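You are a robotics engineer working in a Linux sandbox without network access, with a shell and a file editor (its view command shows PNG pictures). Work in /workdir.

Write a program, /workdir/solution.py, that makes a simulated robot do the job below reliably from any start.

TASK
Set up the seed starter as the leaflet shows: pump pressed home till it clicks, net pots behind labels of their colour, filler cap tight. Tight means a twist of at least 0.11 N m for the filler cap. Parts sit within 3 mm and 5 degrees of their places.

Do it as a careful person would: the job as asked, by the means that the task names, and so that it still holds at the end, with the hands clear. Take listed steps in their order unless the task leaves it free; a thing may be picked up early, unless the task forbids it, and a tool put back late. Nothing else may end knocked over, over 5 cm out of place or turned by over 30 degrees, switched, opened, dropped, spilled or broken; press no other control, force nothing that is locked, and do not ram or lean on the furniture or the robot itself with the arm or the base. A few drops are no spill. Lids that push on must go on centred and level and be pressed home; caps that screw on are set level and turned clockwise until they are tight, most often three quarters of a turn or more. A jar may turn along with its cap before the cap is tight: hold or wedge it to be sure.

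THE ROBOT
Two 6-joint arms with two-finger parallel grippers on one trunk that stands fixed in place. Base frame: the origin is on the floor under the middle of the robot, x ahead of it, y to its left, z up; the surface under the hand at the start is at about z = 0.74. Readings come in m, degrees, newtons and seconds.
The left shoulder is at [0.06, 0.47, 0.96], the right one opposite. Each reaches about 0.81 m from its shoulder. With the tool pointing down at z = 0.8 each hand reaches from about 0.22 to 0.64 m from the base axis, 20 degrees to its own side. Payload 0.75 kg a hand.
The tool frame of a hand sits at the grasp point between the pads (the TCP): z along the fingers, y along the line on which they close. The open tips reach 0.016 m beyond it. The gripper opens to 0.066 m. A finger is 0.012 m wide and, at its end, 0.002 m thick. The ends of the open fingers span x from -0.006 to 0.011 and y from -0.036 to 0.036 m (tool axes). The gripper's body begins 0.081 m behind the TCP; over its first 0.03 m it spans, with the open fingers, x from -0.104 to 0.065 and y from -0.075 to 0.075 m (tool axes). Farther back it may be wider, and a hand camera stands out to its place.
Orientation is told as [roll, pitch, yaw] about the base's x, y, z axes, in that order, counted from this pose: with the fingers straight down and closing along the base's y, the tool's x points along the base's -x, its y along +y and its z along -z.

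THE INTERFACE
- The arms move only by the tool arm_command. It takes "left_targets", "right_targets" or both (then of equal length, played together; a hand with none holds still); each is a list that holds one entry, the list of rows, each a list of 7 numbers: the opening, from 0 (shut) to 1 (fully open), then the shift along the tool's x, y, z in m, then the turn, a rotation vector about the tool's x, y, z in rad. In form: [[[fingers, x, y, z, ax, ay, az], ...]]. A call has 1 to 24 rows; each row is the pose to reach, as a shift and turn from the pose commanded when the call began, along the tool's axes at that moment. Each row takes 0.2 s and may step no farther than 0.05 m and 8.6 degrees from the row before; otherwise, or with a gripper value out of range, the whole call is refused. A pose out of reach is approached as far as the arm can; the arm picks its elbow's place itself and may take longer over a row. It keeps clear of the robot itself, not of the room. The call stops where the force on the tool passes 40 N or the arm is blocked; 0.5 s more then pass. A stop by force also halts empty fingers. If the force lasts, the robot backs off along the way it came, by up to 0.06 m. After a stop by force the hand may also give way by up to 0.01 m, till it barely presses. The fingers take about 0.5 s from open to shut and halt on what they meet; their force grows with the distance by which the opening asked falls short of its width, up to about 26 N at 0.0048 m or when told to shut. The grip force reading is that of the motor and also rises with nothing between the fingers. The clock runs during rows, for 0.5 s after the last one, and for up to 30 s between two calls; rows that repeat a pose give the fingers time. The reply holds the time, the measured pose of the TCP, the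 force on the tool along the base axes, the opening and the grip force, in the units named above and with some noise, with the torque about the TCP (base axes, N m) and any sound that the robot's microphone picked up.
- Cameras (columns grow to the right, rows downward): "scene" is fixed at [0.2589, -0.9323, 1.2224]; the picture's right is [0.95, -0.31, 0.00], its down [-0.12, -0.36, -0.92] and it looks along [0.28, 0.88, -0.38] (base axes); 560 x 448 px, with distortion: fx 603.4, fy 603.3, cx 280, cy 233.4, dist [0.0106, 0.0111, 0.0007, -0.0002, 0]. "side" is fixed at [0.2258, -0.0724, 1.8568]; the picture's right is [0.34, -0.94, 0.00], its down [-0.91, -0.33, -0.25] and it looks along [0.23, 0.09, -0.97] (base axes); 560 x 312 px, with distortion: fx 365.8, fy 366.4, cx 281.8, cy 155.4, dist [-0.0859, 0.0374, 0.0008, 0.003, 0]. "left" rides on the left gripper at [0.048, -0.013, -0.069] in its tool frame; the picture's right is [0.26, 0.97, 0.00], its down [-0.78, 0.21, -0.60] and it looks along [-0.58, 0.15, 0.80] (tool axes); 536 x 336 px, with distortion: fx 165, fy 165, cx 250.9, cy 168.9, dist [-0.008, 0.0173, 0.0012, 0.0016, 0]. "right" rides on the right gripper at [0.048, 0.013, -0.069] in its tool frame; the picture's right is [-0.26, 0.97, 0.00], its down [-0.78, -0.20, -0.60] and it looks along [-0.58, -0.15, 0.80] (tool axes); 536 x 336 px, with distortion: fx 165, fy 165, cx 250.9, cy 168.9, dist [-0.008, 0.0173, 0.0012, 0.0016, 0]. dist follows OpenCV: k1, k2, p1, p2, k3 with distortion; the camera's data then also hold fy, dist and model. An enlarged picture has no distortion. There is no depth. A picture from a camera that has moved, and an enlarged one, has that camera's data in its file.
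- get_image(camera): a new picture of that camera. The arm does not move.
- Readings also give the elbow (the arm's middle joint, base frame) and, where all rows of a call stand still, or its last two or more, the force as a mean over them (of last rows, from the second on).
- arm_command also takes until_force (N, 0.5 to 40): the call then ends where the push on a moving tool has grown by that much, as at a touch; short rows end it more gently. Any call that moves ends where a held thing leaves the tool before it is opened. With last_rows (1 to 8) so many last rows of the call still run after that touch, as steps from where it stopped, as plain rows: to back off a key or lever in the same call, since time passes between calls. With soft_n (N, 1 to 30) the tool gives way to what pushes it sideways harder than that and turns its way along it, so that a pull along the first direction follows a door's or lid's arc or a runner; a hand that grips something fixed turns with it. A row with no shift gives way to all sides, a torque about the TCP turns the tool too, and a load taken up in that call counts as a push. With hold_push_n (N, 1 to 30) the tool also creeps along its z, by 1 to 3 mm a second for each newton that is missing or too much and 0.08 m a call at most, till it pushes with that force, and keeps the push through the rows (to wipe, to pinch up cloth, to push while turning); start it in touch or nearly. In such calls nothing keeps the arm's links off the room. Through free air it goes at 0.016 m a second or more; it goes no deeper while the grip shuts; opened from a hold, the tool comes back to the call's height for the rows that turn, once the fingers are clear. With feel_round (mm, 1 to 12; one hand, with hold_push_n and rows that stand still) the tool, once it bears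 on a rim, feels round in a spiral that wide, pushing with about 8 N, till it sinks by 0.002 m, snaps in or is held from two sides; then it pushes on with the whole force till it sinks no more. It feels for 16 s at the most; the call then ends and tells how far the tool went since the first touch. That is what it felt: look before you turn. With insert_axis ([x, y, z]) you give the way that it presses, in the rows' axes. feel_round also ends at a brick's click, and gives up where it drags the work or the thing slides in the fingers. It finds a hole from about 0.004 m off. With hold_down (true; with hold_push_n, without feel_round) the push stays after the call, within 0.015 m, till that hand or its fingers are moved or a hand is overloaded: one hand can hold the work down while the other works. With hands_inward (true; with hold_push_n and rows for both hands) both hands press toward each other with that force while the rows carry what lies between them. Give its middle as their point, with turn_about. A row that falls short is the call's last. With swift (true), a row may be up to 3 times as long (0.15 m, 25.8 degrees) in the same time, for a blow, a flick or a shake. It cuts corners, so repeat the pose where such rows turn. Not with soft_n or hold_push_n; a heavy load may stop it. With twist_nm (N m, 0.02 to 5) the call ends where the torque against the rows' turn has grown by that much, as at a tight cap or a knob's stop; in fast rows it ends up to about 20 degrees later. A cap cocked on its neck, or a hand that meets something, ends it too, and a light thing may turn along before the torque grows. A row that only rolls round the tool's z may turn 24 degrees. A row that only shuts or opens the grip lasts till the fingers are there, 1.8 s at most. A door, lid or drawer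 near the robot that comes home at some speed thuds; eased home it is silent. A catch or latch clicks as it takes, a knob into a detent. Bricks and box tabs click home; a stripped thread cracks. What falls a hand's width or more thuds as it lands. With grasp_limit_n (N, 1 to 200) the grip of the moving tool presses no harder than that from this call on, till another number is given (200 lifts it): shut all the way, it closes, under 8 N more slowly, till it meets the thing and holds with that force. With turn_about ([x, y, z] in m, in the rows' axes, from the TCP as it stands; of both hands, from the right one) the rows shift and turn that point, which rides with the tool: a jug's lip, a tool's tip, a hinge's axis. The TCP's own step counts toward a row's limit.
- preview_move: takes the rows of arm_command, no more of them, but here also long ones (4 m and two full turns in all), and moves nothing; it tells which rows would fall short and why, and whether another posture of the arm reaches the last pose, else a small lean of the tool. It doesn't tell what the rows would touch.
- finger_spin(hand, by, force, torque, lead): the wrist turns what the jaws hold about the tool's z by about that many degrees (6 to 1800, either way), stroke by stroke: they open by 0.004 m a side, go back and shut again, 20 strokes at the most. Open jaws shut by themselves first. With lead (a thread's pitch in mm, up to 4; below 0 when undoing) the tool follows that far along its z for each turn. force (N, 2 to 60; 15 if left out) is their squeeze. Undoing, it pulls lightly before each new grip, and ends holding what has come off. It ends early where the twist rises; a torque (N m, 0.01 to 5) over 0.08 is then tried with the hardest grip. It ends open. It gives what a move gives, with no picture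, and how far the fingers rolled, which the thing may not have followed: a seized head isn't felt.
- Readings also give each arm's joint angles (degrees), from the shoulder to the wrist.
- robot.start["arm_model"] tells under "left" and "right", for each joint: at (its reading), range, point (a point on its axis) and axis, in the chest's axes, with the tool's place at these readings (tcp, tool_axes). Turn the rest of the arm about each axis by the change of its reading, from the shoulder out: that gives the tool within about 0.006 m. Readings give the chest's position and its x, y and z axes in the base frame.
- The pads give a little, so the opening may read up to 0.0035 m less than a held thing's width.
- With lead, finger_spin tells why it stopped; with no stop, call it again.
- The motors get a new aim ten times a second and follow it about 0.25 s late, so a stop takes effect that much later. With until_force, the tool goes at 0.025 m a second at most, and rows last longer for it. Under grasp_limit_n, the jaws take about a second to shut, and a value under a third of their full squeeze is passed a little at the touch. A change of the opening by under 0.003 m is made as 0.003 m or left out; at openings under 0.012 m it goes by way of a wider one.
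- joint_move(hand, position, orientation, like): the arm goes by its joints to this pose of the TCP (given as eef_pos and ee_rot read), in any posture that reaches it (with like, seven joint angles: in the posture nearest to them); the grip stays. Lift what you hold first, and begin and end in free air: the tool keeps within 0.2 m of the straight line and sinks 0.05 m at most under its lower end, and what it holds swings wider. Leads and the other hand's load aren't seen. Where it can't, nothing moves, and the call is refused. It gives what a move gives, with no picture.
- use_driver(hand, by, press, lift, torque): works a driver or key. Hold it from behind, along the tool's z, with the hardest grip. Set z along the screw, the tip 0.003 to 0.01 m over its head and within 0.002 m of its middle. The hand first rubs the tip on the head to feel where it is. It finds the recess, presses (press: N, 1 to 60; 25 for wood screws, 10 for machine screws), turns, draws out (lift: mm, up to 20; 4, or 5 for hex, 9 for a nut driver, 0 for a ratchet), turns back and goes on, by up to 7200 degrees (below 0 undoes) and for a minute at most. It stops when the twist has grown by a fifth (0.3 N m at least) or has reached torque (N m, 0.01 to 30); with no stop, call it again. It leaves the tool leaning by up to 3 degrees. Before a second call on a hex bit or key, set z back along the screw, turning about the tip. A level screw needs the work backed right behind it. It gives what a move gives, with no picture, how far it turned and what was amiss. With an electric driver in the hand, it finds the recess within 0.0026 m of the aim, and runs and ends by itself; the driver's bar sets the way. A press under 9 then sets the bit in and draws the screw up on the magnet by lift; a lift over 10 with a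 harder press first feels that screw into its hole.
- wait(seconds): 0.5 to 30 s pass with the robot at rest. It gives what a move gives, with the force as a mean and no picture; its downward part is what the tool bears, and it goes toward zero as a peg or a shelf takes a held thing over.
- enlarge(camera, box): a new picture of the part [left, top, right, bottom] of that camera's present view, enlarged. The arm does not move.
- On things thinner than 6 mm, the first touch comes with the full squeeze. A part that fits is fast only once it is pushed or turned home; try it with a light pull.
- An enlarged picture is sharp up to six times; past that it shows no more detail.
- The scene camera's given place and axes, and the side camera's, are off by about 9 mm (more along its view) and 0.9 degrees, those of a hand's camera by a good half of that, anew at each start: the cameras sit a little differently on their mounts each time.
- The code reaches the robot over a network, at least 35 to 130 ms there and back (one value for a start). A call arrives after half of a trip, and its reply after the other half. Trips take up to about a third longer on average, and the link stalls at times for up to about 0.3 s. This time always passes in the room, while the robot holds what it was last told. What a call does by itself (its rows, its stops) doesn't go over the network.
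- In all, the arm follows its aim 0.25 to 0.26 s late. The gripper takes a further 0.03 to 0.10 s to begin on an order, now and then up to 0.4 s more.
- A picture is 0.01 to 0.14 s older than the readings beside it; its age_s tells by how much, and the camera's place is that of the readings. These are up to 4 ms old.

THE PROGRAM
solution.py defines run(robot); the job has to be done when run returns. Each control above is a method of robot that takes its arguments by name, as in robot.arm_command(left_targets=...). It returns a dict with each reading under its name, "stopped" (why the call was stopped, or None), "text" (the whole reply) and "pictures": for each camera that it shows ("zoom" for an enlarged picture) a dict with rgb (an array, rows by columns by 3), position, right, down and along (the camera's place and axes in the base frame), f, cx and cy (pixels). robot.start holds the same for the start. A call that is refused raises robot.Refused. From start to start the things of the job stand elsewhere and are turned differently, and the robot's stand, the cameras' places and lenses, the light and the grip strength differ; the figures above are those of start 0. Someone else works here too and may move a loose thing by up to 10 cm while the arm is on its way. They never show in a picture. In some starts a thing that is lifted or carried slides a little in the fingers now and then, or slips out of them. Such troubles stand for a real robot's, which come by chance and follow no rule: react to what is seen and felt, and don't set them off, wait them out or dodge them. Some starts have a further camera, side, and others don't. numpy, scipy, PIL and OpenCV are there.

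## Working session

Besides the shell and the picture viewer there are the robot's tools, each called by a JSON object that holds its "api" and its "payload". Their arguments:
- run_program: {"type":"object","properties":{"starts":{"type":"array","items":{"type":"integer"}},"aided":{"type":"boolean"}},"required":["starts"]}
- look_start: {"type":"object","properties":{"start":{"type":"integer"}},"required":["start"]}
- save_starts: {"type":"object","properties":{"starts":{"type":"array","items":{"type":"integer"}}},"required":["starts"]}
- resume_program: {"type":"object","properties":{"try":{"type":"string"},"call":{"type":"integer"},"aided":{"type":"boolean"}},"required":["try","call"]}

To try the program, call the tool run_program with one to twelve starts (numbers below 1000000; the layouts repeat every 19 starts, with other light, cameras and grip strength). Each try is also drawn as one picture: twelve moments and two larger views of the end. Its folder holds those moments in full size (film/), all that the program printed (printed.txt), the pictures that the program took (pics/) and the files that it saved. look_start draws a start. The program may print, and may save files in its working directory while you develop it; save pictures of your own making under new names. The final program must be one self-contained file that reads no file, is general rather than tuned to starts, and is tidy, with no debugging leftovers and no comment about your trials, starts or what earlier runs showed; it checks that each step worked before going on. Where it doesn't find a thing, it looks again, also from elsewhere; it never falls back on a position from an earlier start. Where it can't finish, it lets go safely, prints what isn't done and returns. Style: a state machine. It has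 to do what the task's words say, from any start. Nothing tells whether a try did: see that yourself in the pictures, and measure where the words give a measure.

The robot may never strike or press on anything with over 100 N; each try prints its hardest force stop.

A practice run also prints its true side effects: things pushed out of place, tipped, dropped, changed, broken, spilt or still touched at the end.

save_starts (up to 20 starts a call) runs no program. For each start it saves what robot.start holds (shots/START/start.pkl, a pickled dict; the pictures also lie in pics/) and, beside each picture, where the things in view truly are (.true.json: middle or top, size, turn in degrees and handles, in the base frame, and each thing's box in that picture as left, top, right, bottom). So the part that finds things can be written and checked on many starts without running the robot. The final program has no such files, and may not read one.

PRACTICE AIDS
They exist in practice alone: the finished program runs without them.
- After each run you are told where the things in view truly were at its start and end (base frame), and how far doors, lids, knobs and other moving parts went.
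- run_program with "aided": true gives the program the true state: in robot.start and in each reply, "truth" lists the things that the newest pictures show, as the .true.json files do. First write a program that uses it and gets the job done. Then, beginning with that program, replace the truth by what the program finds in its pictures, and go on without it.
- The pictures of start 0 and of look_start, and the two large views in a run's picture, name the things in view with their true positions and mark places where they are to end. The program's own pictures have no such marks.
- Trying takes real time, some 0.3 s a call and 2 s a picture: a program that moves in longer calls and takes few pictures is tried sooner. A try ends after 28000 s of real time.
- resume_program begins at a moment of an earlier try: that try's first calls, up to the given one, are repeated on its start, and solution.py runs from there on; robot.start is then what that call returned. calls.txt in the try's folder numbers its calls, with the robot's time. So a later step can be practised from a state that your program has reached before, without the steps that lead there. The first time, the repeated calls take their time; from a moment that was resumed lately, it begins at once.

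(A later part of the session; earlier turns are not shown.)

```bash
cd /workdir; cat src/ma*.py src/mb*.py
```

```text
# ------------------------------------------------------------------------------- looking

REST_POSTURE = np.array([0, -25, 105, 0, 85, 0]) * DEG
CORNERS = np.array([(1, 1), (-1, -1), (1, -1), (-1, 1)])
SURVEY_POINTS = [(0.28, 0.36), (0.41, 0.36), (0.54, 0.36), (0.67, 0.36), (0.67, 0.1), (0.54, 0.1), (0.41, 0.1), (0.28, 0.1)]


def give_way(world, arm):
    """Takes the other arm to its rest, so that this one has the table to itself."""
    for other in world.arms:
        if other is not arm and np.abs(other.joints - REST_POSTURE).max() > 10 * DEG:
            world.travel(other, REST_POSTURE)


def nearest_arm(world, point):
    return min(world.arms, key=lambda arm: length(arm.shoulder[:3, 3] - point) + bool(arm.held))


def look_at(world, arm, point, distances, field, earlier=(), toward=UP, weight=1.0):
    """A picture of a point, from about a given direction and unlike earlier ones; None if there is no way."""
    give_way(world, arm)
    joints, ways = viewpoints(arm, point, distances)
    cost = strain(joints) + weight * np.arccos(np.clip(ways @ toward, -1, 1))
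    unlike = [length(joints - view.joints) for view in earlier if view.arm is arm]
    cost += -2 * np.minimum(np.min(unlike, 0), 1.5) if unlike else 0.3 * journey(arm, joints)
    return snap(arm, point, field) if visit(world, arm, joints, cost) else None


def survey(world, toward=UP):
    """Overlapping pictures of the whole table."""
    views = []
    for arm in world.arms:
        give_way(world, arm)
        for x, y in SURVEY_POINTS:
            point = np.array([x, np.copysign(y, arm.shoulder[Y, 3]), TABLE_TOP])
            joints, ways = viewpoints(arm, point, [0.33, 0.38])
            cost = (strain(joints) + 4 * np.arccos(np.clip(ways @ toward, -1, 1)) + 0.5 * journey(arm, joints)
                    + 4 * arm.camera(joints)[:, X, X] ** 2)
            if visit(world, arm, joints, cost):
                views.append(snap(arm, point, 0.3))
    return views


def sight(world, view, thing, covariance, radius=0.0, pose=None):
    """The best fit of a part within a radius of where it is expected."""
    tracer = Tracer(view, thing.kind.mesh, world.others(thing))
    expected = inverse(view.pose) @ (thing.pose if pose is None else pose)
    starts = [expected] + [tracer.search(expected, radius * part) for part in (0.4, 1.0) if radius]
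    return max((tracer.fit(start, expected, covariance) for start in starts), key=lambda sighting: sighting.merit)


def sight_resting(world, view, thing):
    """The best fit of a loose part near where it is believed to be; one that lies may have tipped to another rest."""
    kind, heading = thing.kind, np.arctan2(thing.pose[Y, Z], thing.pose[X, Z])
    tipped = [world.settled(kind, planar(*thing.centre[:2], MAT_TOP, heading) @ rest) for rest in kind.rests
              if 6 * DEG < abs(lean_of(rest) - lean_of(thing.pose)) < 25 * DEG and 0 < lean_of(rest) < np.pi]
    return max((sight(world, view, thing, resting_spread(world, kind, pose), 10 * MM, pose)
                for pose in [thing.pose, *tipped]), key=lambda sighting: sighting.merit)


def sight_in_all(world, views, thing, pose, covariance, radius, margin=0.0):
    """A part's pose from several pictures in turn; None unless most of them show it."""
    shown = 0
    for view in views:
        drift = spread(pose, apply(pose, thing.kind.mesh.centre), 0.5 * MM, 0.5 * MM, 0.2 * DEG, 0.2 * DEG)
        sighting = sight(world, view, thing, covariance + drift, 2 * MM if shown else radius, pose)
        if credible(sighting, thing.kind) and sighting.match > thing.kind.least_match + margin:
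            pose, shown = sighting.pose, shown + 1
            covariance = np.linalg.inv(np.linalg.inv(covariance + drift) + 0.5 * sighting.information)
    return pose if shown > len(views) / 2 else None


def close_up(arm, thing):
    return snap(arm, thing.centre, 2 * thing.kind.mesh.radius + 30 * MM)


def measure_grasp(world, arm, closely=False):
    """Finds in pictures how the part sits in the fingers; tells whether it was seen there."""
    thing = arm.held
    views = [close_up(arm, thing)]
    if closely and thing.kind.mesh.radius > 50 * MM:
        views.append(snap(arm, thing.pose[:3, 3] + 10 * MM * UP, 70 * MM))
    for looseness, swings in ((1.0, [0]), (3.0, [0, 15, -15, 30, -30, 50, -50, 70, -70, 90, -90])):
        play = np.array([2 * MM * looseness, 0.6 * MM, 2 * MM * looseness, 1.2 * DEG, 3 * DEG * looseness, 1.2 * DEG])
        holds = about(Y, np.array(swings) * DEG) @ arm.hold
        spreads = [transport(hold) @ np.diag(play ** 2) @ transport(hold).T for hold in holds]
        sightings = [sight(world, views[0], thing, covariance, 5 * MM * looseness, arm.hand() @ hold)
                     for hold, covariance in zip(holds, spreads)]
        best = int(np.argmax([sighting.merit for sighting in sightings]))
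        if credible(sightings[best], thing.kind):
            pose = sight_in_all(world, views, thing, sightings[best].pose, spreads[best], 0) if views[1:] else None
            thing.pose = sightings[best].pose if pose is None else pose
            arm.grasp = replace(arm.grasp, pose=inverse(thing.pose) @ arm.hand())
            return True
    return False


def look_around(world, point, count, field, farther=0.0):
    """Pictures of a point from several sides."""
    views, distances = [], np.array([0.9 * field + 0.06, 1.1 * field + 0.08]) + farther
    for _ in range(count):
        view = look_at(world, nearest_arm(world, point), point, distances, field, views, weight=3.0)
        views += [view] if view else []
    return views


def hunt(world, kind, tank):
    """Looks closely on and around the tank for a part that the surveys have not shown."""
    bearers = [tank, *tank.riders]
    views = look_around(world, tank.centre, 4, 0.22)
    found = Chart(world, views, bearers).find(kind, 1, 0.12, bearers=bearers)
    for aside in CORNERS * [0.12, 0.08]:
        if not found:
            views += look_around(world, apply(tank.pose, np.r_[aside, 0]), 2, 0.26)
            found = Chart(world, views).find(kind, 1, 0.03)
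    return found[0] if found else None


def label_votes(view, tank, occluders):
    """For each label along the tank's x axis, the share of its area that shows each pot colour."""
    votes = []
    for place in (-1, 0, 1):
        points = apply(tank.pose, grid(place * HOLE_PITCH + np.arange(-18, 19, 3), [-64.5], np.arange(20, 43, 2)) * MM)
        hidden = [thing.kind.mesh.hides(apply(inverse(thing.pose), view.pose[:3, 3]), apply(inverse(thing.pose), points))
                  for thing in occluders]
        pixels = view.pixels(apply(inverse(view.pose), points))[None]
        votes.append([(sample(view.shows([colour]) * view.clear, pixels)[0] * ~np.any(hidden, 0)).mean()
                      for colour in POT_COLOURS])
    return np.array(votes)
# ------------------------------------------------------------------------------ handling

CREEP = 2.5 * MM
SLIDE_FORCE = 5.0
# Readings of the wrist, in N m; they include about 0.06 of its own friction.
TWIST_FELT, TWIST_TIGHT = 0.13, 0.29


def raised(pose, height):
    return shift(UP * height) @ pose


def backed(hand, distance):
    return hand @ shift(-UP * distance)


def move_freely(arm, hand, step=0.012):
    if arm.go(hand, step):
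        raise Trouble(f"the {arm.side} hand was stopped: {arm.reply['stopped']}")


def hover(world, arm, hand, opening):
    """Brings the open hand to where it begins its approach to a pose."""
    give_way(world, arm)
    arm.opening = opening
    world.travel(arm, arm.solve(backed(hand, STANDOFF)))


def close_on(arm, hand, grip, squeeze):
    """Approaches a pose along the fingers and shuts them there."""
    move_freely(arm, backed(hand, 0.55 * STANDOFF))
    arm.settle(backed(hand, 0.55 * STANDOFF), 1.5 * MM)
    move_freely(arm, hand, 2 * CREEP)
    if length(arm.hand()[:3, 3] - hand[:3, 3]) > 6 * MM:
        raise Trouble("the fingers met something on their way to a grip")
    arm.settle(hand, 1.2 * MM, tries=2)
    shut_on(arm, grip, squeeze)


def shut_on(arm, grip, squeeze):
    arm.grip(0, squeeze)
    for _ in range(4):
        if arm.width > grip.width + 2 * MM:
            arm.pause()
    if not -6 * MM < arm.width - grip.width < 4 * MM:
        raise Trouble(f"the fingers shut to {arm.width / MM:.0f} mm instead of {grip.width / MM:.0f}")


def let_go(arm, opening):
    """Opens the fingers and draws them back."""
    arm.held = None
    arm.grip(opening)
    move_freely(arm, backed(arm.hand(), 0.3 * STANDOFF), 2 * CREEP)
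    move_freely(arm, backed(arm.hand(), 0.7 * STANDOFF))


def withdraw(world, arm):
    """Gets a hand clear after a failed step: upward with what it holds, or backward with open fingers."""
    if arm.held and abs(arm.width - arm.grasp.width) > 8 * MM:
        world.things.remove(arm.held)
        arm.held = None
    if not arm.held and arm.opening == 0:
        arm.relax()
        arm.grip(arm.width + 6 * MM)
    for _ in range(4):
        if world.room(arm, arm.joints, ignore=[other for other in world.arms]) > 25 * MM:
            return
        ways = [raised(arm.hand(), 20 * MM), backed(arm.hand(), 20 * MM)]
        ways = [way for way in ways[::1 if arm.held else -1] if np.isfinite(strain(arm.solve(way)))]
        if not ways or arm.go(ways[0], 2 * CREEP):
            return


def slide(arm, hands):
    """Drags what the hand holds along a row of poses, leaning into the friction, and closes in on the last."""
    ways = unit(np.diff(hands[:, :3, 3], axis=0) * [1, 1, 0])
    if arm.follow(arm.solve(hands[1:]), np.c_[SLIDE_FORCE * ways, 0 * ways]):
        raise Trouble(f"the tank does not slide: {arm.reply['stopped']}")
    lead = np.zeros(6)
    for _ in range(3):
        miss = arm.solve(hands[-1]) - arm.joints
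        if length(hands[-1, :2, 3] - arm.hand()[:2, 3]) < 6 * MM and np.abs(miss).max() < 3 * DEG:
            return
        lead = np.clip(lead + 0.7 * miss, -5 * DEG, 5 * DEG)
        push = SLIDE_FORCE * unit((hands[-1, :3, 3] - arm.hand()[:3, 3]) * [1, 1, 0])
        if arm.follow(np.linspace(arm.joints, arm.joints + miss + lead, 5)[1:], np.r_[push, 0, 0, 0]):
            return


class Fitter:
    """Moves the part in a hand about its seat; heights and offsets are counted from there."""

    def __init__(self, world, arm, seat):
        self.world, self.arm, self.seat = world, arm, seat

    def hand(self, height, offset=(0.0, 0.0), tilt=np.eye(4)):
        return self.seat @ shift([*offset, height]) @ tilt @ self.arm.grasp.pose

    @property
    def place(self):
        """Where the part's foot is."""
        return (inverse(self.seat) @ self.arm.hand() @ self.arm.hold)[:3, 3]

    def poise(self, height, offset=(0.0, 0.0), tilt=np.eye(4), within=0.7 * MM):
        move_freely(self.arm, self.hand(height, offset, tilt), 3 * CREEP)
        self.arm.settle(self.hand(height, offset, tilt), within, self.arm.hold[:3, 3])

    def push(self, down, sideways=(0.0, 0.0)):
        """The wrench at the fingertips for a force at the part's foot."""
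        force = self.seat[:3, :3] @ [*sideways, -down]
        return np.r_[force, np.cross(self.arm.hand()[:3, :3] @ self.arm.hold[:3, 3], force)]

    def lower(self, height, offset=(0.0, 0.0), tilt=np.eye(4), force=0.0, sideways=(0.0, 0.0), step=CREEP):
        """Lowers the part toward a height, pushing as told, and tells at what height it stays."""
        self.arm.go(self.hand(height, offset, tilt), step, push=self.push(force, sideways), rest=1)
        return self.place[Z]

    def enter_straight(self, mouth, offset=(0.0, 0.0)):
        """Tells whether the part goes into its seat when it is lowered with an offset."""
        self.poise(mouth + 4 * MM, offset)
        return self.lower(mouth - 7 * MM, offset) < mouth - 3 * MM

    def enter_by_corner(self, mouth, half, dip, corner, over):
        """Dips one corner of a square end into its seat, slides it against both walls and rights the part.

        `over` tells that the part has the hole and goes over its seat.
        """
        pivot, slope = np.r_[corner * half, 0], corner * dip / (2 * half)
        tilts = shift(pivot) @ rigid(np.outer([1, 0.5, 0], [0, 0, 0, -slope[Y], slope[X], 0])) @ shift(-pivot)
        clear = corner * (2 * MM if over else -2 * MM)
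        if not np.isfinite(strain(self.arm.solve(self.hand(mouth + 4 * MM, clear, tilts[0])))):
            return False
        self.poise(mouth + 4 * MM, clear, tilts[0])
        corner_height = self.lower(mouth - dip - MM, clear, tilts[0], force=1.0) - dip
        for tilt in tilts:
            self.lower(min(corner_height, mouth - dip + MM) - 2 * MM, -clear * (2.0 if over else 0.5), tilt, 1.5,
                       -np.sign(clear) * (1.0 if over else 1.5), step=MM)
        return self.lower(max(mouth - 9 * MM, -MM), force=2.0) < mouth - 4.5 * MM


OFFSETS = np.array([(0, 0), (1, 0), (-0.5, 0.87), (-0.5, -0.87), (0.5, 0.87), (-1, 0), (0.5, -0.87)])
# These have so much play in their seats that they have to be centred before they are let go.
ROOMY = (CONE, DOME)
# Half the sides of the end that enters, and how far one corner of it dips first.
SQUARE_ENDS = {DECK: (94.5, 23.5, 4.5), POST: (11, 7, 2.2), HOOD: (8, 5, 1.9)}


def set_down(fitter):
    fitter.poise(8 * MM, within=2 * MM)
    fitter.lower(-0.5 * MM)
    fitter.arm.relax()


def insert(fitter, slot, gap):
    """Finds the way into the seat, and lowers the part until it rests there or is within a gap of it."""
    if slot.kind in SQUARE_ENDS:
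        *half, dip = np.array(SQUARE_ENDS[slot.kind]) * MM
        entered = any(fitter.enter_by_corner(slot.mouth, np.array(half), dip, corner, slot.kind is HOOD)
                      for corner in CORNERS)
    else:
        entered = any(fitter.enter_straight(slot.mouth, offset) for offset in OFFSETS * 1.8 * MM)
    if not entered:
        raise Misfit(f"the {slot.kind.name} does not go in")
    if slot.kind in ROOMY:
        fitter.lower(gap + 2 * MM, step=1.6 * CREEP)
        fitter.arm.settle(fitter.hand(gap + MM), 0.6 * MM, fitter.arm.hold[:3, 3], 6)
    elif slot.kind is not CAP:
        fitter.lower(gap - 0.5 * MM, step=1.6 * CREEP)
    if slot.kind in SQUARE_ENDS and not gap:
        for force in (12.0, 22.0, 32.0):
            fitter.lower(-MM, force=force)


def press_home(fitter):
    """Presses harder and harder until the catch is heard."""
    for force in range(4, 45, 4):
        if fitter.arm.heard("snap"):
            fitter.lower(-MM, force=force)
            return
        fitter.lower(-MM, force=force)
    raise Misfit("the pump did not click")


def free_stroke(fitter, height, opening):
    """The longest clockwise sweep about the seat, in steps of 2 degrees, that the wrist and its surroundings allow."""
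    turns = about(Z, -np.arange(-360, 361, 2) * DEG)
    joints = fitter.arm.solve(fitter.hand(height, tilt=turns))
    fine = (strain(joints) < 6) & (fitter.world.room(fitter.arm, joints, opening) > 2.5 * MM)
    fine[1:] &= np.abs(np.diff(joints, axis=0)).max(1) < 15 * DEG
    runs = np.split(np.arange(len(fine)), np.flatnonzero(~fine))
    return turns[max((run[fine[run]] for run in runs), key=len)[:100]]


def screw_on(fitter):
    """Turns the cap that sits on the neck, stroke by stroke, until it resists well beyond the twist that is asked for."""
    arm, turned, twists = fitter.arm, 0, [0.0]
    opening, height = arm.grasp.width + 5 * MM, fitter.place[Z]
    arm.grasp = replace(CAP.grips[0])
    while turned < 1200:
        height = np.clip(height, MM, 5 * MM)
        turns = free_stroke(fitter, height, opening)
        if len(turns) < 15:
            raise Trouble("there is no room to turn the cap")
        arm.relax()
        arm.grip(opening)
        arm.follow(joint_path(arm, [arm.joints, arm.solve(fitter.hand(height, tilt=turns[0]))])[1:])
        arm.settle(fitter.hand(height, tilt=turns[0]))
        shut_on(arm, arm.grasp, CAP.squeeze)
        index = 0
        while index < len(turns) - 1:
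            stride = min(4 if twists[-1] < TWIST_FELT else 1, len(turns) - 1 - index)
            index, turned = index + stride, turned + 2 * stride
            arm.go(fitter.hand(fitter.place[Z], tilt=turns[index]), push=fitter.push(3.0), rest=1)
            twists.append(arm.twist)
            if min(twists[-2:]) > TWIST_TIGHT or np.mean(twists[-12:]) > 0.8 * TWIST_TIGHT:
                return
        height = fitter.place[Z]
    raise Misfit("the cap does not get tight")
```

```bash
cd /workdir; cat src/mc*.py
```

```text
# --------------------------------------------------------------------- the state machine

TRIES_PER_PART, TRIES_IN_ALL, STEPS_IN_ALL = 10, 40, 900


class Job:
    """The state machine. Each state is a method that does one step and returns the next state."""

    def __init__(self, robot):
        self.arms = [Arm(robot, side) for side in ("left", "right")]
        self.world, self.calibration = World(self.arms), Calibration(self.arms)
        self.views, self.slots, self.labels = [], [], None
        self.tank = self.tank_way = None
        self.tank_just_seen, self.pulls = False, 0
        self.part = self.slot = self.move = None
        self.troubles, self.steps = [], 0
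        self.state = "wake"

    @property
    def failures(self):
        """How often the work on the current place has gone wrong."""
        return self.troubles.count(self.slot)

    def step(self):
        self.steps += 1
        if self.steps == STEPS_IN_ALL:
            self.state = "finish"
        try:
            self.state = getattr(self, self.state)()
        except Exception as trouble:
            print(f"{self.state}: {trouble}")
            self.state = self.state_after(trouble)

    def state_after(self, trouble):
        self.troubles.append(self.slot)
        if self.state in ("pick", "pull_tank") and self.move:
            self.move.grip.cost += 2.0
        if self.state in ("finish", "clear_hands"):
            return "clear_hands" if self.failures < 3 else "done"
        if self.failures >= TRIES_PER_PART or len(self.troubles) >= TRIES_IN_ALL:
            return "finish"
        return "retry" if isinstance(trouble, Misfit) and self.failures % 3 else "recover"

    # Getting to know the table.

    def wake(self):
        """Each hand camera finds its own fingers, and so its place on the hand."""
        for arm in self.arms:
            for turn in (0, 35, -35):
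                self.world.travel(arm, REST_POSTURE + np.eye(6)[5] * turn * DEG)
                sighting = sight_fingers(snap(arm, apply(arm.hand(), -12 * MM * UP), 0.08))
                if sighting.match > 0.65:
                    self.calibration.add(sighting, of_tank=False)
                    break
        return "survey_table"

    def survey_table(self):
        self.views = survey(self.world, unit(UP - [0.15 * (len(self.troubles) % 3), 0, 0]))
        for arm in self.arms:
            arm.colour_cast = colour_cast([view for view in self.views if view.arm is arm])
        if self.world.mat:
            find_fixtures(self.world, self.views)
        return "find_tank"

    def find_tank(self):
        """Tries the places where the tank was or seems to be, and calibrates the arms on it."""
        chart = Chart(self.world, self.views, but=self.world.things)
        guesses = [poses[len(poses) // 4] for poses in chart.guesses(TANK, 4)]
        for guess in ([self.tank.pose] if self.tank else []) + guesses:
            point = apply(guess, TANK.mesh.centre)
            view = look_at(self.world, nearest_arm(self.world, point), point, [0.24, 0.3], 0.25)
            sightings = [sight_tank(view, self.tank, guess @ turn, [], False) for turn in about(Z, [0, np.pi]) if view]
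            if any(sightings):
                best = max(filter(None, sightings), key=lambda sighting: sighting.merit)
                if self.tank is None:
                    self.tank = Thing(TANK, best.pose)
                    self.world.things.append(self.tank)
                self.tank_came_to(best.pose, self.first(view.arm))
                return "find_parts"
        raise Trouble("the tank was not found")

    def tank_came_to(self, pose, arms):
        """Takes note that the tank stands about there now, and measures it with these arms."""
        self.tank.move_to(self.world.settled(TANK, planar(*pose[:3, 3], yaw_of(pose))))
        level = self.world.mat is None or self.world.rests_level(TANK, self.tank.pose, 8 * MM)
        self.calibration.new_station(self.tank.pose, *(() if level else (4 * DEG, 4 * MM)))
        count = 3 if self.world.mat else 5
        for arm in arms:
            if not arm.held and self.view_tank(arm, count) < count - 1:
                raise Trouble("the tank was not seen well enough")
        self.tank_just_seen = True

    def first(self, arm):
        return sorted(self.arms, key=lambda other: other is not arm)

    def view_tank(self, arm, count):
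        """Looks at the tank from several sides, which calibrates the arm; tells how many looks showed it."""
        views, shown = [], 0
        while shown < count and len(views) < count + 3:
            view = look_at(self.world, arm, self.tank.centre, [0.24, 0.3], 0.23, views)
            if view is None:
                break
            views.append(view)
            sighting = sight_tank(view, self.tank, self.tank.pose, self.world.others(self.tank), shown > 1)
            if sighting:
                self.calibration.add(sighting)
                self.tank.move_to(self.calibration.tank)
                shown += 1
        return shown

    def find_parts(self):
        """Finds all loose parts afresh; where they were last seen serves only as a hint."""
        world = self.world
        find_fixtures(world, self.views)
        known = [self.tank, *self.tank.riders] + [arm.held for arm in self.arms if arm.held]
        if self.slot and self.part and self.part not in known and self.found_at_seat():
            known.append(self.part)
        former, world.things = [thing for thing in world.things if thing not in known], known
        world.fixtures.append(UNSURVEYED)
        for effort in range(4):
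            if self.missing() and effort == 2:
                self.views += survey(world, unit(UP - [0.5, 0, 0]))
            for doubt in world.doubts[:5] if effort % 2 else []:
                self.views += look_around(world, doubt.centre, 2, 0.12 + doubt.kind.mesh.radius, 0.1)
            self.find_missing(former + world.doubts * bool(effort), 0.03 if effort % 2 else 0.18)
        world.fixtures.remove(UNSURVEYED)
        posts = [thing for thing in world.things if thing.kind is POST and thing not in self.tank.riders]
        world.holders = [Obstacle(POST_HOLDER, post.pose) for post in posts if lean_of(post.pose) < 10 * DEG] or world.holders
        self.views = []
        return "read_labels"

    def missing(self):
        kinds = list(KIT)
        for thing in self.world.others(self.tank):
            kinds.remove(thing.kind)
        return kinds

    def find_missing(self, hints, margin):
        chart, missing = Chart(self.world, self.views), self.missing()
        for kind in dict.fromkeys(missing):
            found = chart.find(kind, missing.count(kind), margin, [thing.pose for thing in hints if thing.kind is kind])
            self.world.things += found
            chart.explain(found)
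        self.world.doubts = chart.doubts

    def found_at_seat(self):
        """Tells whether the current part is seen in, on or just beside its seat, and takes note of its pose."""
        part, seat = self.part, self.seat()
        if length((part.centre - apply(seat, part.kind.mesh.centre))[:2]) > 0.12:
            return False
        views = look_around(self.world, apply(seat, part.kind.mesh.centre), 3, 0.1 + part.kind.mesh.radius)
        for start in seat, raised(seat, self.slot.mouth / 2), raised(seat, self.slot.mouth):
            loose = spread(start, apply(start, part.kind.mesh.centre), 7 * MM, 7 * MM, 10 * DEG, 10 * DEG)
            pose = sight_in_all(self.world, views, part, start, loose, 12 * MM, 0.1)
            if pose is not None:
                part.pose = pose
                return True
        return False

    def read_labels(self):
        """Reads the colours of the labels, if the tank's front can be seen where it stands."""
        views, votes = [], 0
        toward = unit(UP - self.tank.pose[:3, Y])
        while self.labels is None and len(views) < 3 and (self.tank_placed() or toward[X] < 0.3):
            point = apply(self.tank.pose, np.array([0, -64, 31]) * MM)
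            views.append(look_at(self.world, self.arms[len(views) % 2], point, [0.2, 0.26], 0.18, (), toward, 8))
            if views[-1]:
                votes += label_votes(views[-1], self.tank, self.world.others(self.tank))
                order = votes.argmax(1)
                if len(set(order)) == 3 and (votes.max(1) > 0.1 + 0.7 * votes.sum(1)).all():
                    self.labels = [POT_COLOURS[index] for index in order]
        if not self.tank_placed():
            return "clear_way"
        if self.labels is None:
            raise Trouble("the labels could not be read")
        self.slots = self.slots or leaflet_slots(self.labels)
        return "next_part"

    # Bringing the tank within reach.

    def tank_placed(self):
        """Whether the tank stands well; one that cannot be brought there may stay farther off."""
        off = motion_of(inverse(tank_goal(self.world, self.tank)) @ self.tank.pose)
        worst = max(length(off[:2]) / (28 * MM), abs(off[5]) / (12 * DEG), lean_of(self.tank.pose) / (1.2 * DEG))
        return worst < (1 if self.pulls < 5 else 4)

    def clear_way(self):
        self.part = self.slot = self.move = None
        plan = plan_tank_way(self.world, self.tank)
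        if plan is None:
            self.pulls += 2
            raise Trouble("the tank has no way to the front")
        self.tank_way, blockers = plan
        self.part = next(iter([arm.held for arm in self.arms if arm.held] + blockers), None)
        return "plan" if self.part else "pull_tank"

    def pull_tank(self):
        self.pulls += 1
        plan = plan_pull(self.world, self.tank, self.tank_way)
        if plan is None:
            raise Trouble("no hand can take hold of the tank")
        self.move, count = plan
        arm, grip = self.move.arm, self.move.grip
        hover(self.world, arm, self.tank.pose @ grip.pose, self.move.berth.opening(grip))
        self.watch_tank(arm)
        close_on(arm, self.tank.pose @ grip.pose, grip, TANK.squeeze)
        try:
            slide(arm, self.tank_way[:count] @ grip.pose)
        finally:
            self.tank.move_to(arm.hand() @ inverse(grip.pose))
        arm.relax()
        let_go(arm, self.move.berth.opening(grip))
        self.tank_came_to(self.tank.pose, self.first(arm))
        return "read_labels"

    def watch_tank(self, arm):
        """Checks the tank's pose in a picture from where the hand is, and sharpens it for work nearby."""
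        view, expected = snap(arm, self.tank.centre, 0.2), self.calibration.tank
        near = spread(expected, arm.hand()[:3, 3], 2 * MM, 2 * MM, 0.5 * DEG, 0.5 * DEG)
        sighting = sight(self.world, view, self.tank, near, 4 * MM, expected)
        moved = length(apply(sighting.pose, TANK.points) - apply(expected, TANK.points)).max()
        if sighting.match > 0.62 and moved < 3 * MM:
            self.calibration.add(sighting)
            self.tank.move_to(sight(self.world, view, self.tank, near / 9, pose=self.calibration.tank).pose)
        elif not (self.tank_just_seen and sighting.match > 0.4):
            raise Trouble("the tank is not where it was")
        self.tank_just_seen = False

    # Moving one part.

    def next_part(self):
        """Takes up the leaflet's next step, with the part that is in hand or nearest to its seat."""
        self.slot = next((slot for slot in self.slots if slot.thing is None), None)
        if self.slot is None:
            return "inspect"
        kind, goal = self.slot.kind, apply(self.seat(), self.slot.kind.mesh.centre)
        loose = [thing for thing in self.world.things if thing.kind is kind and thing not in self.tank.riders]
        self.part = min(loose, key=lambda thing: length(thing.centre - goal) * (not self.world.holder(thing)), default=None)
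        if self.part is None:
            return "search"
        seated = length(self.part.centre - goal) < 7 * MM and not self.world.holder(self.part)
        return "check" if seated and (self.slot.secured or kind not in (PUMP, CAP)) else "plan"

    def seat(self):
        return self.tank.pose @ self.slot.pose

    def plan(self):
        """Chooses the next pick or put: straight to the goal if that is good, else by way of the table."""
        world, part = self.world, self.part
        on_tank = self.slot and self.tank.distance(part.points).min() < 15 * MM
        berths = [Berth(part.pose, self.slot.rise, 4 * MM) if on_tank else Berth(part.pose)]
        if self.slot:
            berths += [Berth(raised(self.seat(), gap), self.slot.rise - gap, 3 * MM, 400 * gap, gap)
                       for gap in np.arange(0, self.slot.drop + MM, 2 * MM)]
            self.move = plan_move(world, part, berths)
            if self.move is None or self.move.cost > REGRASP_COST + 4:
                self.move = plan_move(world, part, berths + free_berths(world, part))
        else:
            lane = [Obstacle([block(135, 74, 10, 0, 62)], pose) for pose in self.tank_way[::2]]
            self.move = plan_move(world, part, berths + free_berths(world, part, lane, 0.0))
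        if self.move is None:
            raise Trouble(f"no way to move the {part.kind.name}")
        return "carry" if self.move.arm.held else "pick"

    def pick(self):
        world, part, move, arm = self.world, self.part, self.move, self.move.arm
        grip = replace(move.grip, pose=inverse(part.pose) @ move.pose @ move.grip.pose)
        hover(world, arm, part.pose @ grip.pose, move.berth.opening(grip))
        sighting = sight_resting(world, close_up(arm, part), part)
        if not credible(sighting, part.kind):
            raise Trouble(f"the {part.kind.name} is not where it was")
        tipped = abs(lean_of(sighting.pose) - lean_of(part.pose)) > 10 * DEG
        part.pose = sighting.pose
        if tipped:
            return "plan"
        close_on(arm, part.pose @ grip.pose, grip, part.kind.squeeze)
        arm.held, arm.grasp = part, replace(move.grip)
        if not measure_grasp(world, arm):
            arm.held = None
            raise Trouble(f"the {part.kind.name} is not seen in the fingers")
        if self.slot and part.kind in (PUMP, CAP) and move.grip.fits:
            place = inverse(self.seat()) @ part.pose
            if length(place[:2, 3]) < 5 * MM and place[Z, 3] < 7.5 * MM and lean_of(place) < 10 * DEG:
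                self.move = Move(arm, arm.grasp, Berth(self.seat(), play=3 * MM), part.pose, 0.0)
                return "secure"
        move_freely(arm, raised(arm.hand(), move.berth.rise), 2 * CREEP)
        return "plan"

    def carry(self):
        """Brings the part over the place where it goes, and looks at how it sits in the fingers there."""
        move, arm = self.move, self.move.arm
        give_way(self.world, arm)
        self.world.travel(arm, arm.solve(raised(move.pose, move.berth.rise) @ arm.grasp.pose))
        if not measure_grasp(self.world, arm, move.berth.snug):
            raise Trouble(f"the {self.part.kind.name} is not seen in the fingers")
        if not np.isfinite(access_cost(self.world, arm, self.part, move.berth, arm.grasp, move.pose[None] @ arm.grasp.pose)):
            return "plan"
        return "fit" if move.berth.snug else "put_down"

    def put_down(self):
        move, arm = self.move, self.move.arm
        set_down(Fitter(self.world, arm, move.pose))
        let_go(arm, move.berth.opening(arm.grasp))
        self.part.pose = self.world.settled(self.part.kind, move.pose)
        return "plan" if self.slot or not np.isfinite(move.berth.toll) else "clear_way"

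    def fitter(self):
        """Moves the held part about its seat, turned as the plan has it."""
        twin = about(Z, yaw_of(inverse(self.move.berth.pose) @ self.move.pose))
        return Fitter(self.world, self.move.arm, self.seat() @ twin)

    def fit(self):
        move, arm, slot = self.move, self.move.arm, self.slot
        self.watch_tank(arm)
        fitter, arm.sounds = self.fitter(), ""
        if slot.kind is HOOD:
            self.aim_at_tenon(fitter)
        insert(fitter, slot, move.berth.gap)
        return "secure"

    def secure(self):
        """Presses the pump home or screws the cap tight, and lets go of whichever part it is."""
        arm, slot = self.move.arm, self.slot
        try:
            if slot.kind is PUMP:
                press_home(self.fitter())
            if slot.kind is CAP:
                screw_on(self.fitter())
            slot.secured = True
        finally:
            if slot.kind not in ROOMY:
                arm.relax()
            let_go(arm, self.move.berth.opening(arm.grasp))
        if slot.kind is CAP:
            self.tank_came_to(self.tank.pose, [arm])
        return "check"

    def aim_at_tenon(self, fitter):
        """The post has play in its socket: holds the hood aside, so that the camera sees where its top is."""
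        post, arm = next(thing for thing in self.tank.riders if thing.kind is POST), fitter.arm
        aside = -22 * MM * unit(apply(inverse(fitter.seat), arm.camera()[:3, 3])[:2])
        move_freely(arm, fitter.hand(self.slot.rise, aside))
        near = spread(post.pose, post.pose[:3, 3], 0.5 * MM, 0.5 * MM, DEG, 1.5 * DEG)
        sighting = sight(self.world, snap(arm, apply(post.pose, 0.12 * UP), 0.08), post, near, 3 * MM)
        if credible(sighting, POST):
            post.pose = sighting.pose
        twist = (yaw_of(inverse(fitter.seat) @ post.pose) + np.pi / 2) % np.pi - np.pi / 2
        tenon = apply(inverse(fitter.seat) @ post.pose, 0.142 * UP)
        fitter.seat = fitter.seat @ planar(tenon[X], tenon[Y], 0.0, twist)

    def check(self):
        """Accepts the part if it is seen in its place, from where a hand is or else from several sides."""
        part, slot = self.part, self.slot
        views = [close_up(arm, part) for arm in self.arms if length(arm.hand()[:3, 3] - part.centre) < 0.15]
        for more in (0, 3):
            views += look_around(self.world, apply(self.seat(), part.kind.mesh.centre), more, 0.1 + part.kind.mesh.radius)
            poses = self.seen_in_place(slot, part, views)
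            if poses:
                part.pose = poses[(len(poses) - 1) // 2]
                if self.misplacement(slot, part.pose) < (0.75 if slot.kind in ROOMY else 0.9) + 0.1 * self.failures:
                    slot.thing = part
                    self.tank.riders.append(part)
                    return "next_part"
        if not poses:
            raise Trouble(f"the {part.kind.name} is not seen in its place")
        raise Misfit(f"the {part.kind.name} does not sit well")

    def home(self, slot):
        return self.tank.pose @ slot.pose @ (HOOD_DROOP if slot.kind is HOOD else np.eye(4))

    def misplacement(self, slot, pose):
        """How far a pose is off, as a share of the 3 mm and 5 degrees that the task allows."""
        home, centre = self.home(slot), slot.kind.mesh.centre
        turn = motion_of(inverse(home) @ pose)[3:] * [1, 1, bool(slot.kind.symmetry)]
        return max(length(apply(pose, centre) - apply(home, centre)) / (3 * MM), length(turn) / (5 * DEG))

    def seen_in_place(self, slot, part, views):
        """The part's pose in each view that shows it about in its place, the least misplaced first.

        Depth is poorly seen, so a part that seems neither raised nor cocked is taken to rest on its seat.
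        """
        home, poses = self.home(slot), []
        centre = apply(home, slot.kind.mesh.centre)
        for view in views:
            sighting = sight(self.world, view, part, spread(home, centre, 2.5 * MM, 3 * MM, 3 * DEG, 3 * DEG), 5 * MM, home)
            rise = apply(sighting.pose, slot.kind.mesh.centre)[Z] - centre[Z]
            if rise < 2 * MM and lean_of(inverse(home) @ sighting.pose) < 4 * DEG:
                seated = spread(home, centre, 2.5 * MM, 0.1 * MM, 0.3 * DEG, 3 * DEG)
                sighting = sight(self.world, view, part, seated, 4 * MM, home)
            poses += [sighting.pose] if credible(sighting, slot.kind) else []
        return sorted(poses, key=lambda pose: self.misplacement(slot, pose))

    # When something has gone wrong, and at the end.

    def retry(self):
        for arm in self.arms:
            withdraw(self.world, arm)
        return "plan"

    def recover(self):
        """Gets the hands clear and looks at everything anew, as any loose thing may have been moved."""
        for arm in self.arms:
            withdraw(self.world, arm)
        return "survey_table"

    def search(self):
        self.part = hunt(self.world, self.slot.kind, self.tank)
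        if self.part is None:
            self.troubles += [self.slot] * 3
            raise Trouble(f"the {self.slot.kind.name} was not found")
        self.world.things.append(self.part)
        return "next_part"

    def inspect(self):
        """A last look at what can still be seen, in case a later step has upset it."""
        views = look_around(self.world, self.tank.centre + 50 * MM * UP, 4, 0.22)
        for slot in self.slots:
            part, exact = slot.thing, spread(slot.thing.pose, slot.thing.centre, MM, MM, DEG, DEG)
            clear = [view for view in views if sight(self.world, view, part, exact).share > 0.55]
            if slot.kind in (DECK, DOME, CAP, HOOD) and len(clear) > 1:
                if not any(self.misplacement(slot, pose) < 1.5 for pose in self.seen_in_place(slot, part, clear)):
                    self.tank.riders.remove(part)
                    self.slot, self.part, slot.thing = slot, part, None
                    raise Trouble(f"the {part.kind.name} is no longer in its place")
        return "finish"

    def finish(self):
        undone = [slot.kind.name for slot in self.slots if slot.thing is None] if self.slots else ["any part"]
        print("Not fitted: " + ", ".join(undone) if undone else "The seed starter is set up.")
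        self.slot, self.troubles = None, []
        return "clear_hands"

    def clear_hands(self):
        """Puts down what is still held and takes both hands clear."""
        for arm in self.arms:
            withdraw(self.world, arm)
            if arm.held:
                self.part = arm.held
                self.move = plan_move(self.world, arm.held, [Berth(arm.held.pose)] + free_berths(self.world, arm.held, toll=0.0))
                self.world.travel(arm, arm.solve(raised(self.move.pose, self.move.berth.rise) @ arm.grasp.pose))
                self.put_down()
            self.world.travel(arm, REST_POSTURE)
        return "done"


def run(robot):
    job = Job(robot)
    while job.state != "done":
        job.step()
```

```bash
cd /workdir; cat src/m5*.py src/m9*.py
```

```text
# ----------------------------------------------------------------------------- the world

FAR = 50 * MM
CELL = 2.5 * MM
CELLS = grid(np.arange(252) * CELL + 0.19, np.arange(-248, 248) * CELL, [0.0]).reshape(252, -1, 3)


@dataclass(eq=False)
class Obstacle:
    solids: list
    pose: np.ndarray

    def distance(self, points):
        """The signed distance of points from the obstacle, but no more than FAR."""
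        local = apply(inverse(self.pose), points)
        solids = np.array(self.solids)
        low, high = (solids[:, :3] - solids[:, 3:6]).min(0) - FAR, (solids[:, :3] + solids[:, 3:6]).max(0) + FAR
        near = ((local > low) & (local < high)).all(-1)
        distance = np.full(near.shape, FAR)
        if near.any():
            distance[near] = np.minimum(np.min([block_distance(solid, local[near]) for solid in solids], 0), FAR)
        return distance


class Thing(Obstacle):
    """A part of the kit, where it is believed to be."""

    def __init__(self, kind, pose):
        super().__init__(kind.solids, pose)
        self.kind, self.riders = kind, []

    def move_to(self, pose):
        """Changes the pose, and that of the parts which are fitted to this one."""
        for rider in self.riders:
            rider.pose = pose @ inverse(self.pose) @ rider.pose
        self.pose = pose

    @property
    def centre(self):
        return apply(self.pose, self.kind.mesh.centre)

    @property
    def points(self):
        return apply(self.pose, self.kind.points)


TABLE = Obstacle([block(400, 900, 0, 500, TABLE_TOP / MM, 600)], np.eye(4))
ROBOT_BASE = Obstacle([block(200, 700, 0, 700, 775), block(120, 700, 0, 700, 1300)], np.eye(4))
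UNSURVEYED = Obstacle([block(400, 800, 0, 700, 895, 600), block(100, 800, 0, 700, 1100, 800)], np.eye(4))
POST_HOLDER = [block(20, 16, 0, 0, 14)]
HAND_SOLIDS = [block(30, 58, 20, -90, 0), block(80, 75, 40, -150, -85, -28), rod(40, -250, -150)]
FOREARM_RADIUS = 45 * MM


class World:
    """What stands on the table, and how much room it leaves to the arms."""

    def __init__(self, arms):
        self.arms = arms
        self.things, self.holders, self.doubts = [], [], []
        self.fixtures = [TABLE, ROBOT_BASE, UNSURVEYED]
        self.mat = self.leaflet = None
        self.table = np.ones(CELLS.shape[:2], bool)

    def over_mat(self, points):
        """How far within the mat's edge points lie, seen from above."""
        local = apply(inverse(self.mat.pose), points)
        return (self.mat.solids[0][3:5] - np.abs(local[..., :2])).min(-1)

    def ground(self, points, bearers=()):
        """The height of the mat or table under points, or of some upright things that stand there."""
        height = np.where(self.over_mat(points) > 0, MAT_TOP, TABLE_TOP) if self.mat else MAT_TOP + 0 * points[..., Z]
        for bearer in bearers:
            local = apply(inverse(bearer.pose), points) * [1, 1, 0]
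            for solid in bearer.solids:
                under = block_distance(solid, local + solid[Z] * UP) < 0
                height = np.where(under, np.maximum(height, bearer.pose[Z, 3] + solid[Z] + solid[5]), height)
        return height

    def rests_level(self, kind, pose, margin=0.0):
        """Whether a part lies wholly on the mat or wholly beside it."""
        over = self.over_mat(apply(pose, kind.points))
        return (over.min(-1) > margin) | (over.max(-1) < -margin)

    def settled(self, kind, pose):
        """The pose in which a part comes to rest there; across the mat's edge it may tip."""
        weight = apply(pose, kind.points.mean(0))
        angles = np.arange(-18, 19, 1.5) * DEG if self.mat and not self.rests_level(kind, pose) else [0.0]
        turns = grid([0], [0], [0], angles, angles, [0])
        poses = shift(weight) @ rigid(turns) @ shift(-weight) @ pose
        points = apply(poses, kind.mesh.vertices if len(turns) == 1 else kind.points)
        rises = (self.ground(points) - points[..., Z]).max(1)
        best = np.argmin(rises + 0.002 * length(turns))
        return shift(rises[best] * UP) @ poses[best]

    def others(self, thing):
        return [other for other in self.things if other is not thing]

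    def holder(self, thing):
        return next((arm for arm in self.arms if arm.held is thing), None)

    def obstacles(self, ignore=()):
        limbs = [limb for arm in self.arms if arm not in ignore
                 for limb in (Obstacle(HAND_SOLIDS, arm.hand()), Obstacle([rod(45, 0, 300)], arm.forearm()))]
        return [obstacle for obstacle in self.fixtures + self.holders + self.things + limbs if obstacle not in ignore]

    def rooms(self, arm, joints, opening=None, ignore=()):
        """Per obstacle and set of joints, the distance from the arm; with its load, unless an opening is given."""
        own = [finger_points(max(arm.width, arm.opening) if opening is None else opening), BODY_POINTS]
        if arm.held and opening is None:
            own.append(apply(arm.hold, arm.held.kind.points))
        forearm = apply(arm.forearm(joints), np.outer([0.2, 0.25, 0.3], UP))
        points = np.concatenate([forearm, apply(arm.hand(joints), np.vstack(own))], -2)
        swell = np.zeros(points.shape[-2])
        swell[:3], swell[3 + len(own[0]):][:len(BODY_POINTS)] = FOREARM_RADIUS, BODY_SWELL
        distances = [obstacle.distance(points) for obstacle in self.obstacles((*ignore, arm, arm.held))]
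        return np.array([np.where(distance < FAR, distance - swell, FAR).min(-1) for distance in distances])

    def room(self, arm, joints, opening=None, ignore=()):
        return self.rooms(arm, joints, opening, ignore).min(0)

    def route(self, arm, goal, margin=22 * MM):
        """Joint angles that lead to the goal, with the shoulder raised as far as the way needs; or None."""
        best, best_room = None, -np.inf
        for lift in np.array([0, 4, 8, 13, 19, 26, 35]) * DEG:
            ends = [arm.joints, goal]
            raised = [end - np.eye(6)[1] * np.clip(end[1] - JOINTS_LOW[1], 0, lift) for end in ends]
            path = joint_path(arm, [ends[0], *raised, ends[1]])
            room = self.room(arm, path)
            along = np.r_[0, np.cumsum(length(np.diff(arm.hand(path)[:, :3, 3], axis=0)))]
            needed = np.minimum(margin, np.minimum(room[0] + 0.15 * along, room[-1] + 0.15 * (along[-1] - along)))
            spare = (room - needed).min()
            if spare > -3 * MM:
                return path[1:]
            if spare > best_room and room.min() > min(6 * MM, room[0] - MM, room[-1] - MM):
                best, best_room = path[1:], spare
        return best

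    def travel(self, arm, goal):
        """Takes the arm through free air to the given joint angles."""
        arm.regain_aim()
        path = self.route(arm, goal)
        if path is None:
            raise Trouble(f"no free way for the {arm.side} arm")
        arm.bias = np.zeros(6)
        if arm.follow(path, rest=1):
            raise Trouble(f"the {arm.side} arm was stopped on its way: {arm.reply['stopped']}")


def joint_path(arm, corners):
    """Joint angles along straight lines between corners, a row apart; slower downward, where a hit would be hard."""
    path = [corners[0]]
    for start, end in zip(corners, corners[1:]):
        hands = arm.hand(np.linspace(start, end, 9))
        steps = pose_change(hands[:-1], hands[1:])
        rows = np.max([length(steps[:, :3]) / (28 * MM if arm.held else 36 * MM), -steps[:, Z] / (15 * MM),
                       length(steps[:, 3:]) / (7.5 * DEG)])
        path += list(np.linspace(start, end, int(np.ceil(8 * rows - 1e-6)) + 1)[1:])
    return np.array(path + [corners[-1]] * (len(path) == 1))
# ------------------------------------------------------------------------------ planning

STANDOFF = 55 * MM
LEAST_ROOM = 1.5 * MM
REGRASP_COST = 9.0
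WORK_SPOTS = [(0.38, 0.27), (0.38, -0.27), (0.42, 0.0)]


@dataclass(eq=False)
class Berth:
    """A pose in which a part is picked up or put down.

    The part is free once it has risen by `rise`; the fingers open by `play` on each side.
    `toll` is the cost of leaving the part here for good. Only a berth on the tank has a `gap`,
    which is how far it lies above the part's seat.
    """
    pose: np.ndarray
    rise: float = 25 * MM
    play: float = 8 * MM
    toll: float = np.inf
    gap: float = None
    cost: float = 0.0

    @property
    def snug(self):
        return self.gap is not None

    def opening(self, grip):
        return min(grip.width + 2 * self.play, WIDE_OPEN)


@dataclass(eq=False)
class Move:
    """The next thing to do with a part: an arm picks it up, or puts it down, with the part in this pose."""
    arm: Arm
    grip: Grip
    berth: Berth
    pose: np.ndarray
    cost: float


def reach_cost(arm, hands):
    """What it costs to hold the hand in each pose, leaving aside what is in its way."""
    return strain(arm.solve(hands)) + 1.2 * (np.pi - lean_of(hands)) ** 2


def access_cost(world, arm, thing, berth, grip, hands):
    """What it costs to reach each pose of the hand, with the ways to it and away from it."""
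    ways = [hands @ shift(-UP * STANDOFF * part) for part in (0, 0.3, 0.6, 1)]
    joints = arm.solve(np.array(ways + [shift(UP * berth.rise * part) @ hands for part in (0.5, 1)]))
    cost = reach_cost(arm, hands) - strain(joints[0]).clip(0, 99) + strain(joints).max(0)
    cost[np.ptp(joints, axis=0).max(-1) > 40 * DEG] = np.inf
    usable = np.isfinite(cost)
    if usable.any():
        rooms = world.rooms(arm, joints[:, usable], berth.opening(grip), (thing, *world.arms)).min(1)
        cost[usable] += np.where(rooms > LEAST_ROOM, 5 * np.exp(-rooms / (4 * MM)), np.inf).sum(0)
    return cost


def plan_move(world, thing, berths):
    """The first move of the cheapest way to take a part from the first berth to one where it may stay.

    The way may lead over other berths, to change the grip or the hand. Costs are first reckoned
    without obstacles, and made exact wherever the cheapest way passes. None if there is no way.
    """
    kind, holder = thing.kind, world.holder(thing)
    grips = kind.grips + ([holder.grasp] if holder else [])
    poses = np.array([berth.pose for berth in berths])[:, None] @ kind.twins
    hands = poses[:, None] @ np.array([grip.pose for grip in grips])[:, None]
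    lowest = (hands[..., Z, :3] @ HAND_CORNERS.T).min(-1) + hands[..., Z, 3]
    extra = np.array([[berth.cost + (grip.cost if grip.fits or not berth.snug else np.inf) for grip in grips]
                      for berth in berths])[..., None]
    costs = np.stack([np.where(lowest > TABLE_TOP, reach_cost(arm, hands) + extra, np.inf) for arm in world.arms], 1)
    exact = np.zeros(costs.shape[:3], bool)
    if holder:
        costs[0], exact[0] = np.inf, True
        costs[0, world.arms.index(holder), -1] = 0
    while True:
        total, way = cheapest_way(costs.min(-1), np.array([berth.toll for berth in berths]), bool(holder))
        if not np.isfinite(total):
            return None
        unchecked = [step for step in way if not exact[step]]
        if not unchecked:
            berth, arm, grip = step = way[1 if holder else 0]
            return Move(world.arms[arm], grips[grip], berths[berth], poses[berth, costs[step].argmin()], total)
        for berth, arm, grip in unchecked:
            exact[berth, arm, grip] = True
            costs[berth, arm, grip] = extra[berth, grip] + access_cost(
                world, world.arms[arm], thing, berths[berth], grips[grip], hands[berth, grip])


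def cheapest_way(costs, tolls, held):
    """The least total cost over up to four carries, and the (berth, arm, grip) of each pick and put."""
    puts = costs.reshape(len(costs), -1).copy()
    picks = costs.copy()
    picks[1:, :, -1] += np.inf if held else 0
    picks, puts[0] = picks.reshape(puts.shape), np.inf
    reached, ways = np.r_[0, np.full(len(costs) - 1, np.inf)], [[]] * len(costs)
    best = np.inf, []
    for _ in range(4):
        lifted = reached[:, None] + picks
        source, carried = lifted.argmin(0), lifted.min(0) + puts
        ways = [ways[source[hold]] + [(source[hold], hold), (berth, hold)] for berth, hold in enumerate(carried.argmin(1))]
        reached = carried.min(1)
        if (reached + tolls).min() < best[0]:
            best = (reached + tolls).min(), ways[(reached + tolls).argmin()]
        reached = reached + REGRASP_COST
    return best[0], [(berth, *divmod(hold, costs.shape[2])) for berth, hold in best[1]]


def free_berths(world, thing, keep_clear=(), toll=np.inf):
    """Level places with room around them where a part can be put down, for each way in which it can rest."""
    kind, floor = thing.kind, CELLS[::2, ::2] + (MAT_TOP + 6 * MM) * UP
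    obstacles = world.obstacles((thing, TABLE, world.mat, *world.arms)) + world.doubts + list(keep_clear)
    room = np.min([obstacle.distance(floor) for obstacle in obstacles], 0) * world.table[::2, ::2]
    spots = floor[6:-20:4, 40:-40:4].reshape(-1, 3)
    spots[:, Z] = world.ground(spots)
    berths = []
    for rest in kind.rests:
        turns = full_turn(12) if abs(rest[Z, Z]) < 0.9 else full_turn(12)[:12 // kind.symmetry if kind.symmetry else 1]
        for pose in about(Z, turns) @ rest:
            poses = shift(spots) @ pose
            cells = np.round((apply(poses, kind.points) - floor[0, 0])[..., :2] / (2 * CELL)).astype(int)
            clear = room[tuple(np.moveaxis(cells.clip(0, np.subtract(room.shape, 1)), -1, 0))].min(1)
            costs = np.where((clear > 10 * MM) & world.rests_level(kind, poses, 6 * MM), 5 * np.exp(-clear / 0.015), np.inf)
            for home in WORK_SPOTS:
                ranks = costs + 10 * length(spots[:, :2] - home)
                for _ in range(1 if len(turns) > 6 else 3):
                    best = ranks.argmin()
                    if np.isfinite(ranks[best]):
                        berths.append(Berth(poses[best], toll=toll + 4 * (rest[Z, Z] < 0.9), cost=costs[best]))
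                    ranks[length(spots - spots[best]) < 50 * MM] = np.inf
    return berths


def tank_goal(world, tank):
    """Where both hands reach the tank from above: level, in the middle and square to the robot."""
    across = np.c_[CELLS[:, 0, X], np.zeros((len(CELLS), 2))]
    edge = across[np.argmax(world.over_mat(across) > 0), X]
    x = min(0.31, edge - 82 * MM) if edge > 0.365 else max(0.31, edge + 72 * MM)
    return planar(x, 0, world.ground(np.array([x, 0, 0])), np.copysign(np.pi / 2, yaw_of(tank.pose)))


def plan_tank_way(world, tank):
    """Poses along which the tank can slide to its goal, and the parts that stand in the way; or None."""
    goal = tank_goal(world, tank)
    outline = np.vstack([section(125, 64, 10, 10), block_points([block(120, 60, 0, 10, 10)], 15 * MM)])
    obstacles = world.obstacles((tank, *tank.riders, TABLE, world.mat, *world.arms))
    loose = np.array([obstacle in world.things and obstacle.kind is not POST for obstacle in obstacles])
    progress = np.linspace(0, 1, 41)
    best, least = None, np.inf
    for bend, aside, begin, span in grid([0, -0.03, 0.03, -0.06, 0.06], [0, -0.015, 0.015], [0.1, 0.25, 0.45], [0.3, 0.5]):
        places = tank.pose[:3, 3] + np.outer(progress, goal[:3, 3] + [0, aside, 0] - tank.pose[:3, 3])
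        places[:, Y] += bend * np.sin(np.pi * progress)
        yaws = yaw_of(tank.pose) + wrap(yaw_of(goal) - yaw_of(tank.pose)) * np.clip((progress - begin) / span, 0, 1)
        way = planar(places[:, X], places[:, Y], world.ground(places), yaws)
        rooms = np.array([obstacle.distance(apply(way, outline)).min(1) for obstacle in obstacles])
        grazed = rooms.min(1) < np.minimum(18 * MM, rooms[:, 0] - 3 * MM)
        cost = (np.where(grazed, np.where(loose, 1, np.inf), 0.3 * np.exp(-rooms.min(1) / 0.02)).sum()
                + 10 * abs(bend) + 25 * abs(aside) + 0.3 * begin - 0.2 * span)
        if cost < least:
            best, least = (way, [obstacle for obstacle, hit in zip(obstacles, grazed) if hit]), cost
    return best


def plan_pull(world, tank, way):
    """The arm and grip that take the tank farthest along its way, and the number of poses that they reach."""
    options, berth = [], Berth(tank.pose, rise=0.0)
    for arm in world.arms:
        for grip in TANK.grips:
            hands = way @ grip.pose
            first = access_cost(world, arm, tank, berth, grip, hands[:1])[0]
            if np.isfinite(first):
                joints = arm.solve(hands)
                costs = np.maximum(reach_cost(arm, hands), strain(arm.solve(hands @ shift(-UP * STANDOFF))))
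                fine = (costs < 6) & (world.room(arm, joints, grip.width, (tank, *tank.riders, *world.arms)) > 8 * MM)
                fine[1:] &= np.abs(np.diff(joints, axis=0)).max(1) < 15 * DEG
                count = np.append(fine, False).argmin()
                if count > 4:
                    cost = first + costs[:count].mean() + grip.cost + 15 * (1 - count / len(way)) + 4 * (count < len(way))
                    options.append((Move(arm, grip, berth, tank.pose, cost), count))
    return min(options, key=lambda option: option[0].cost, default=None)
```

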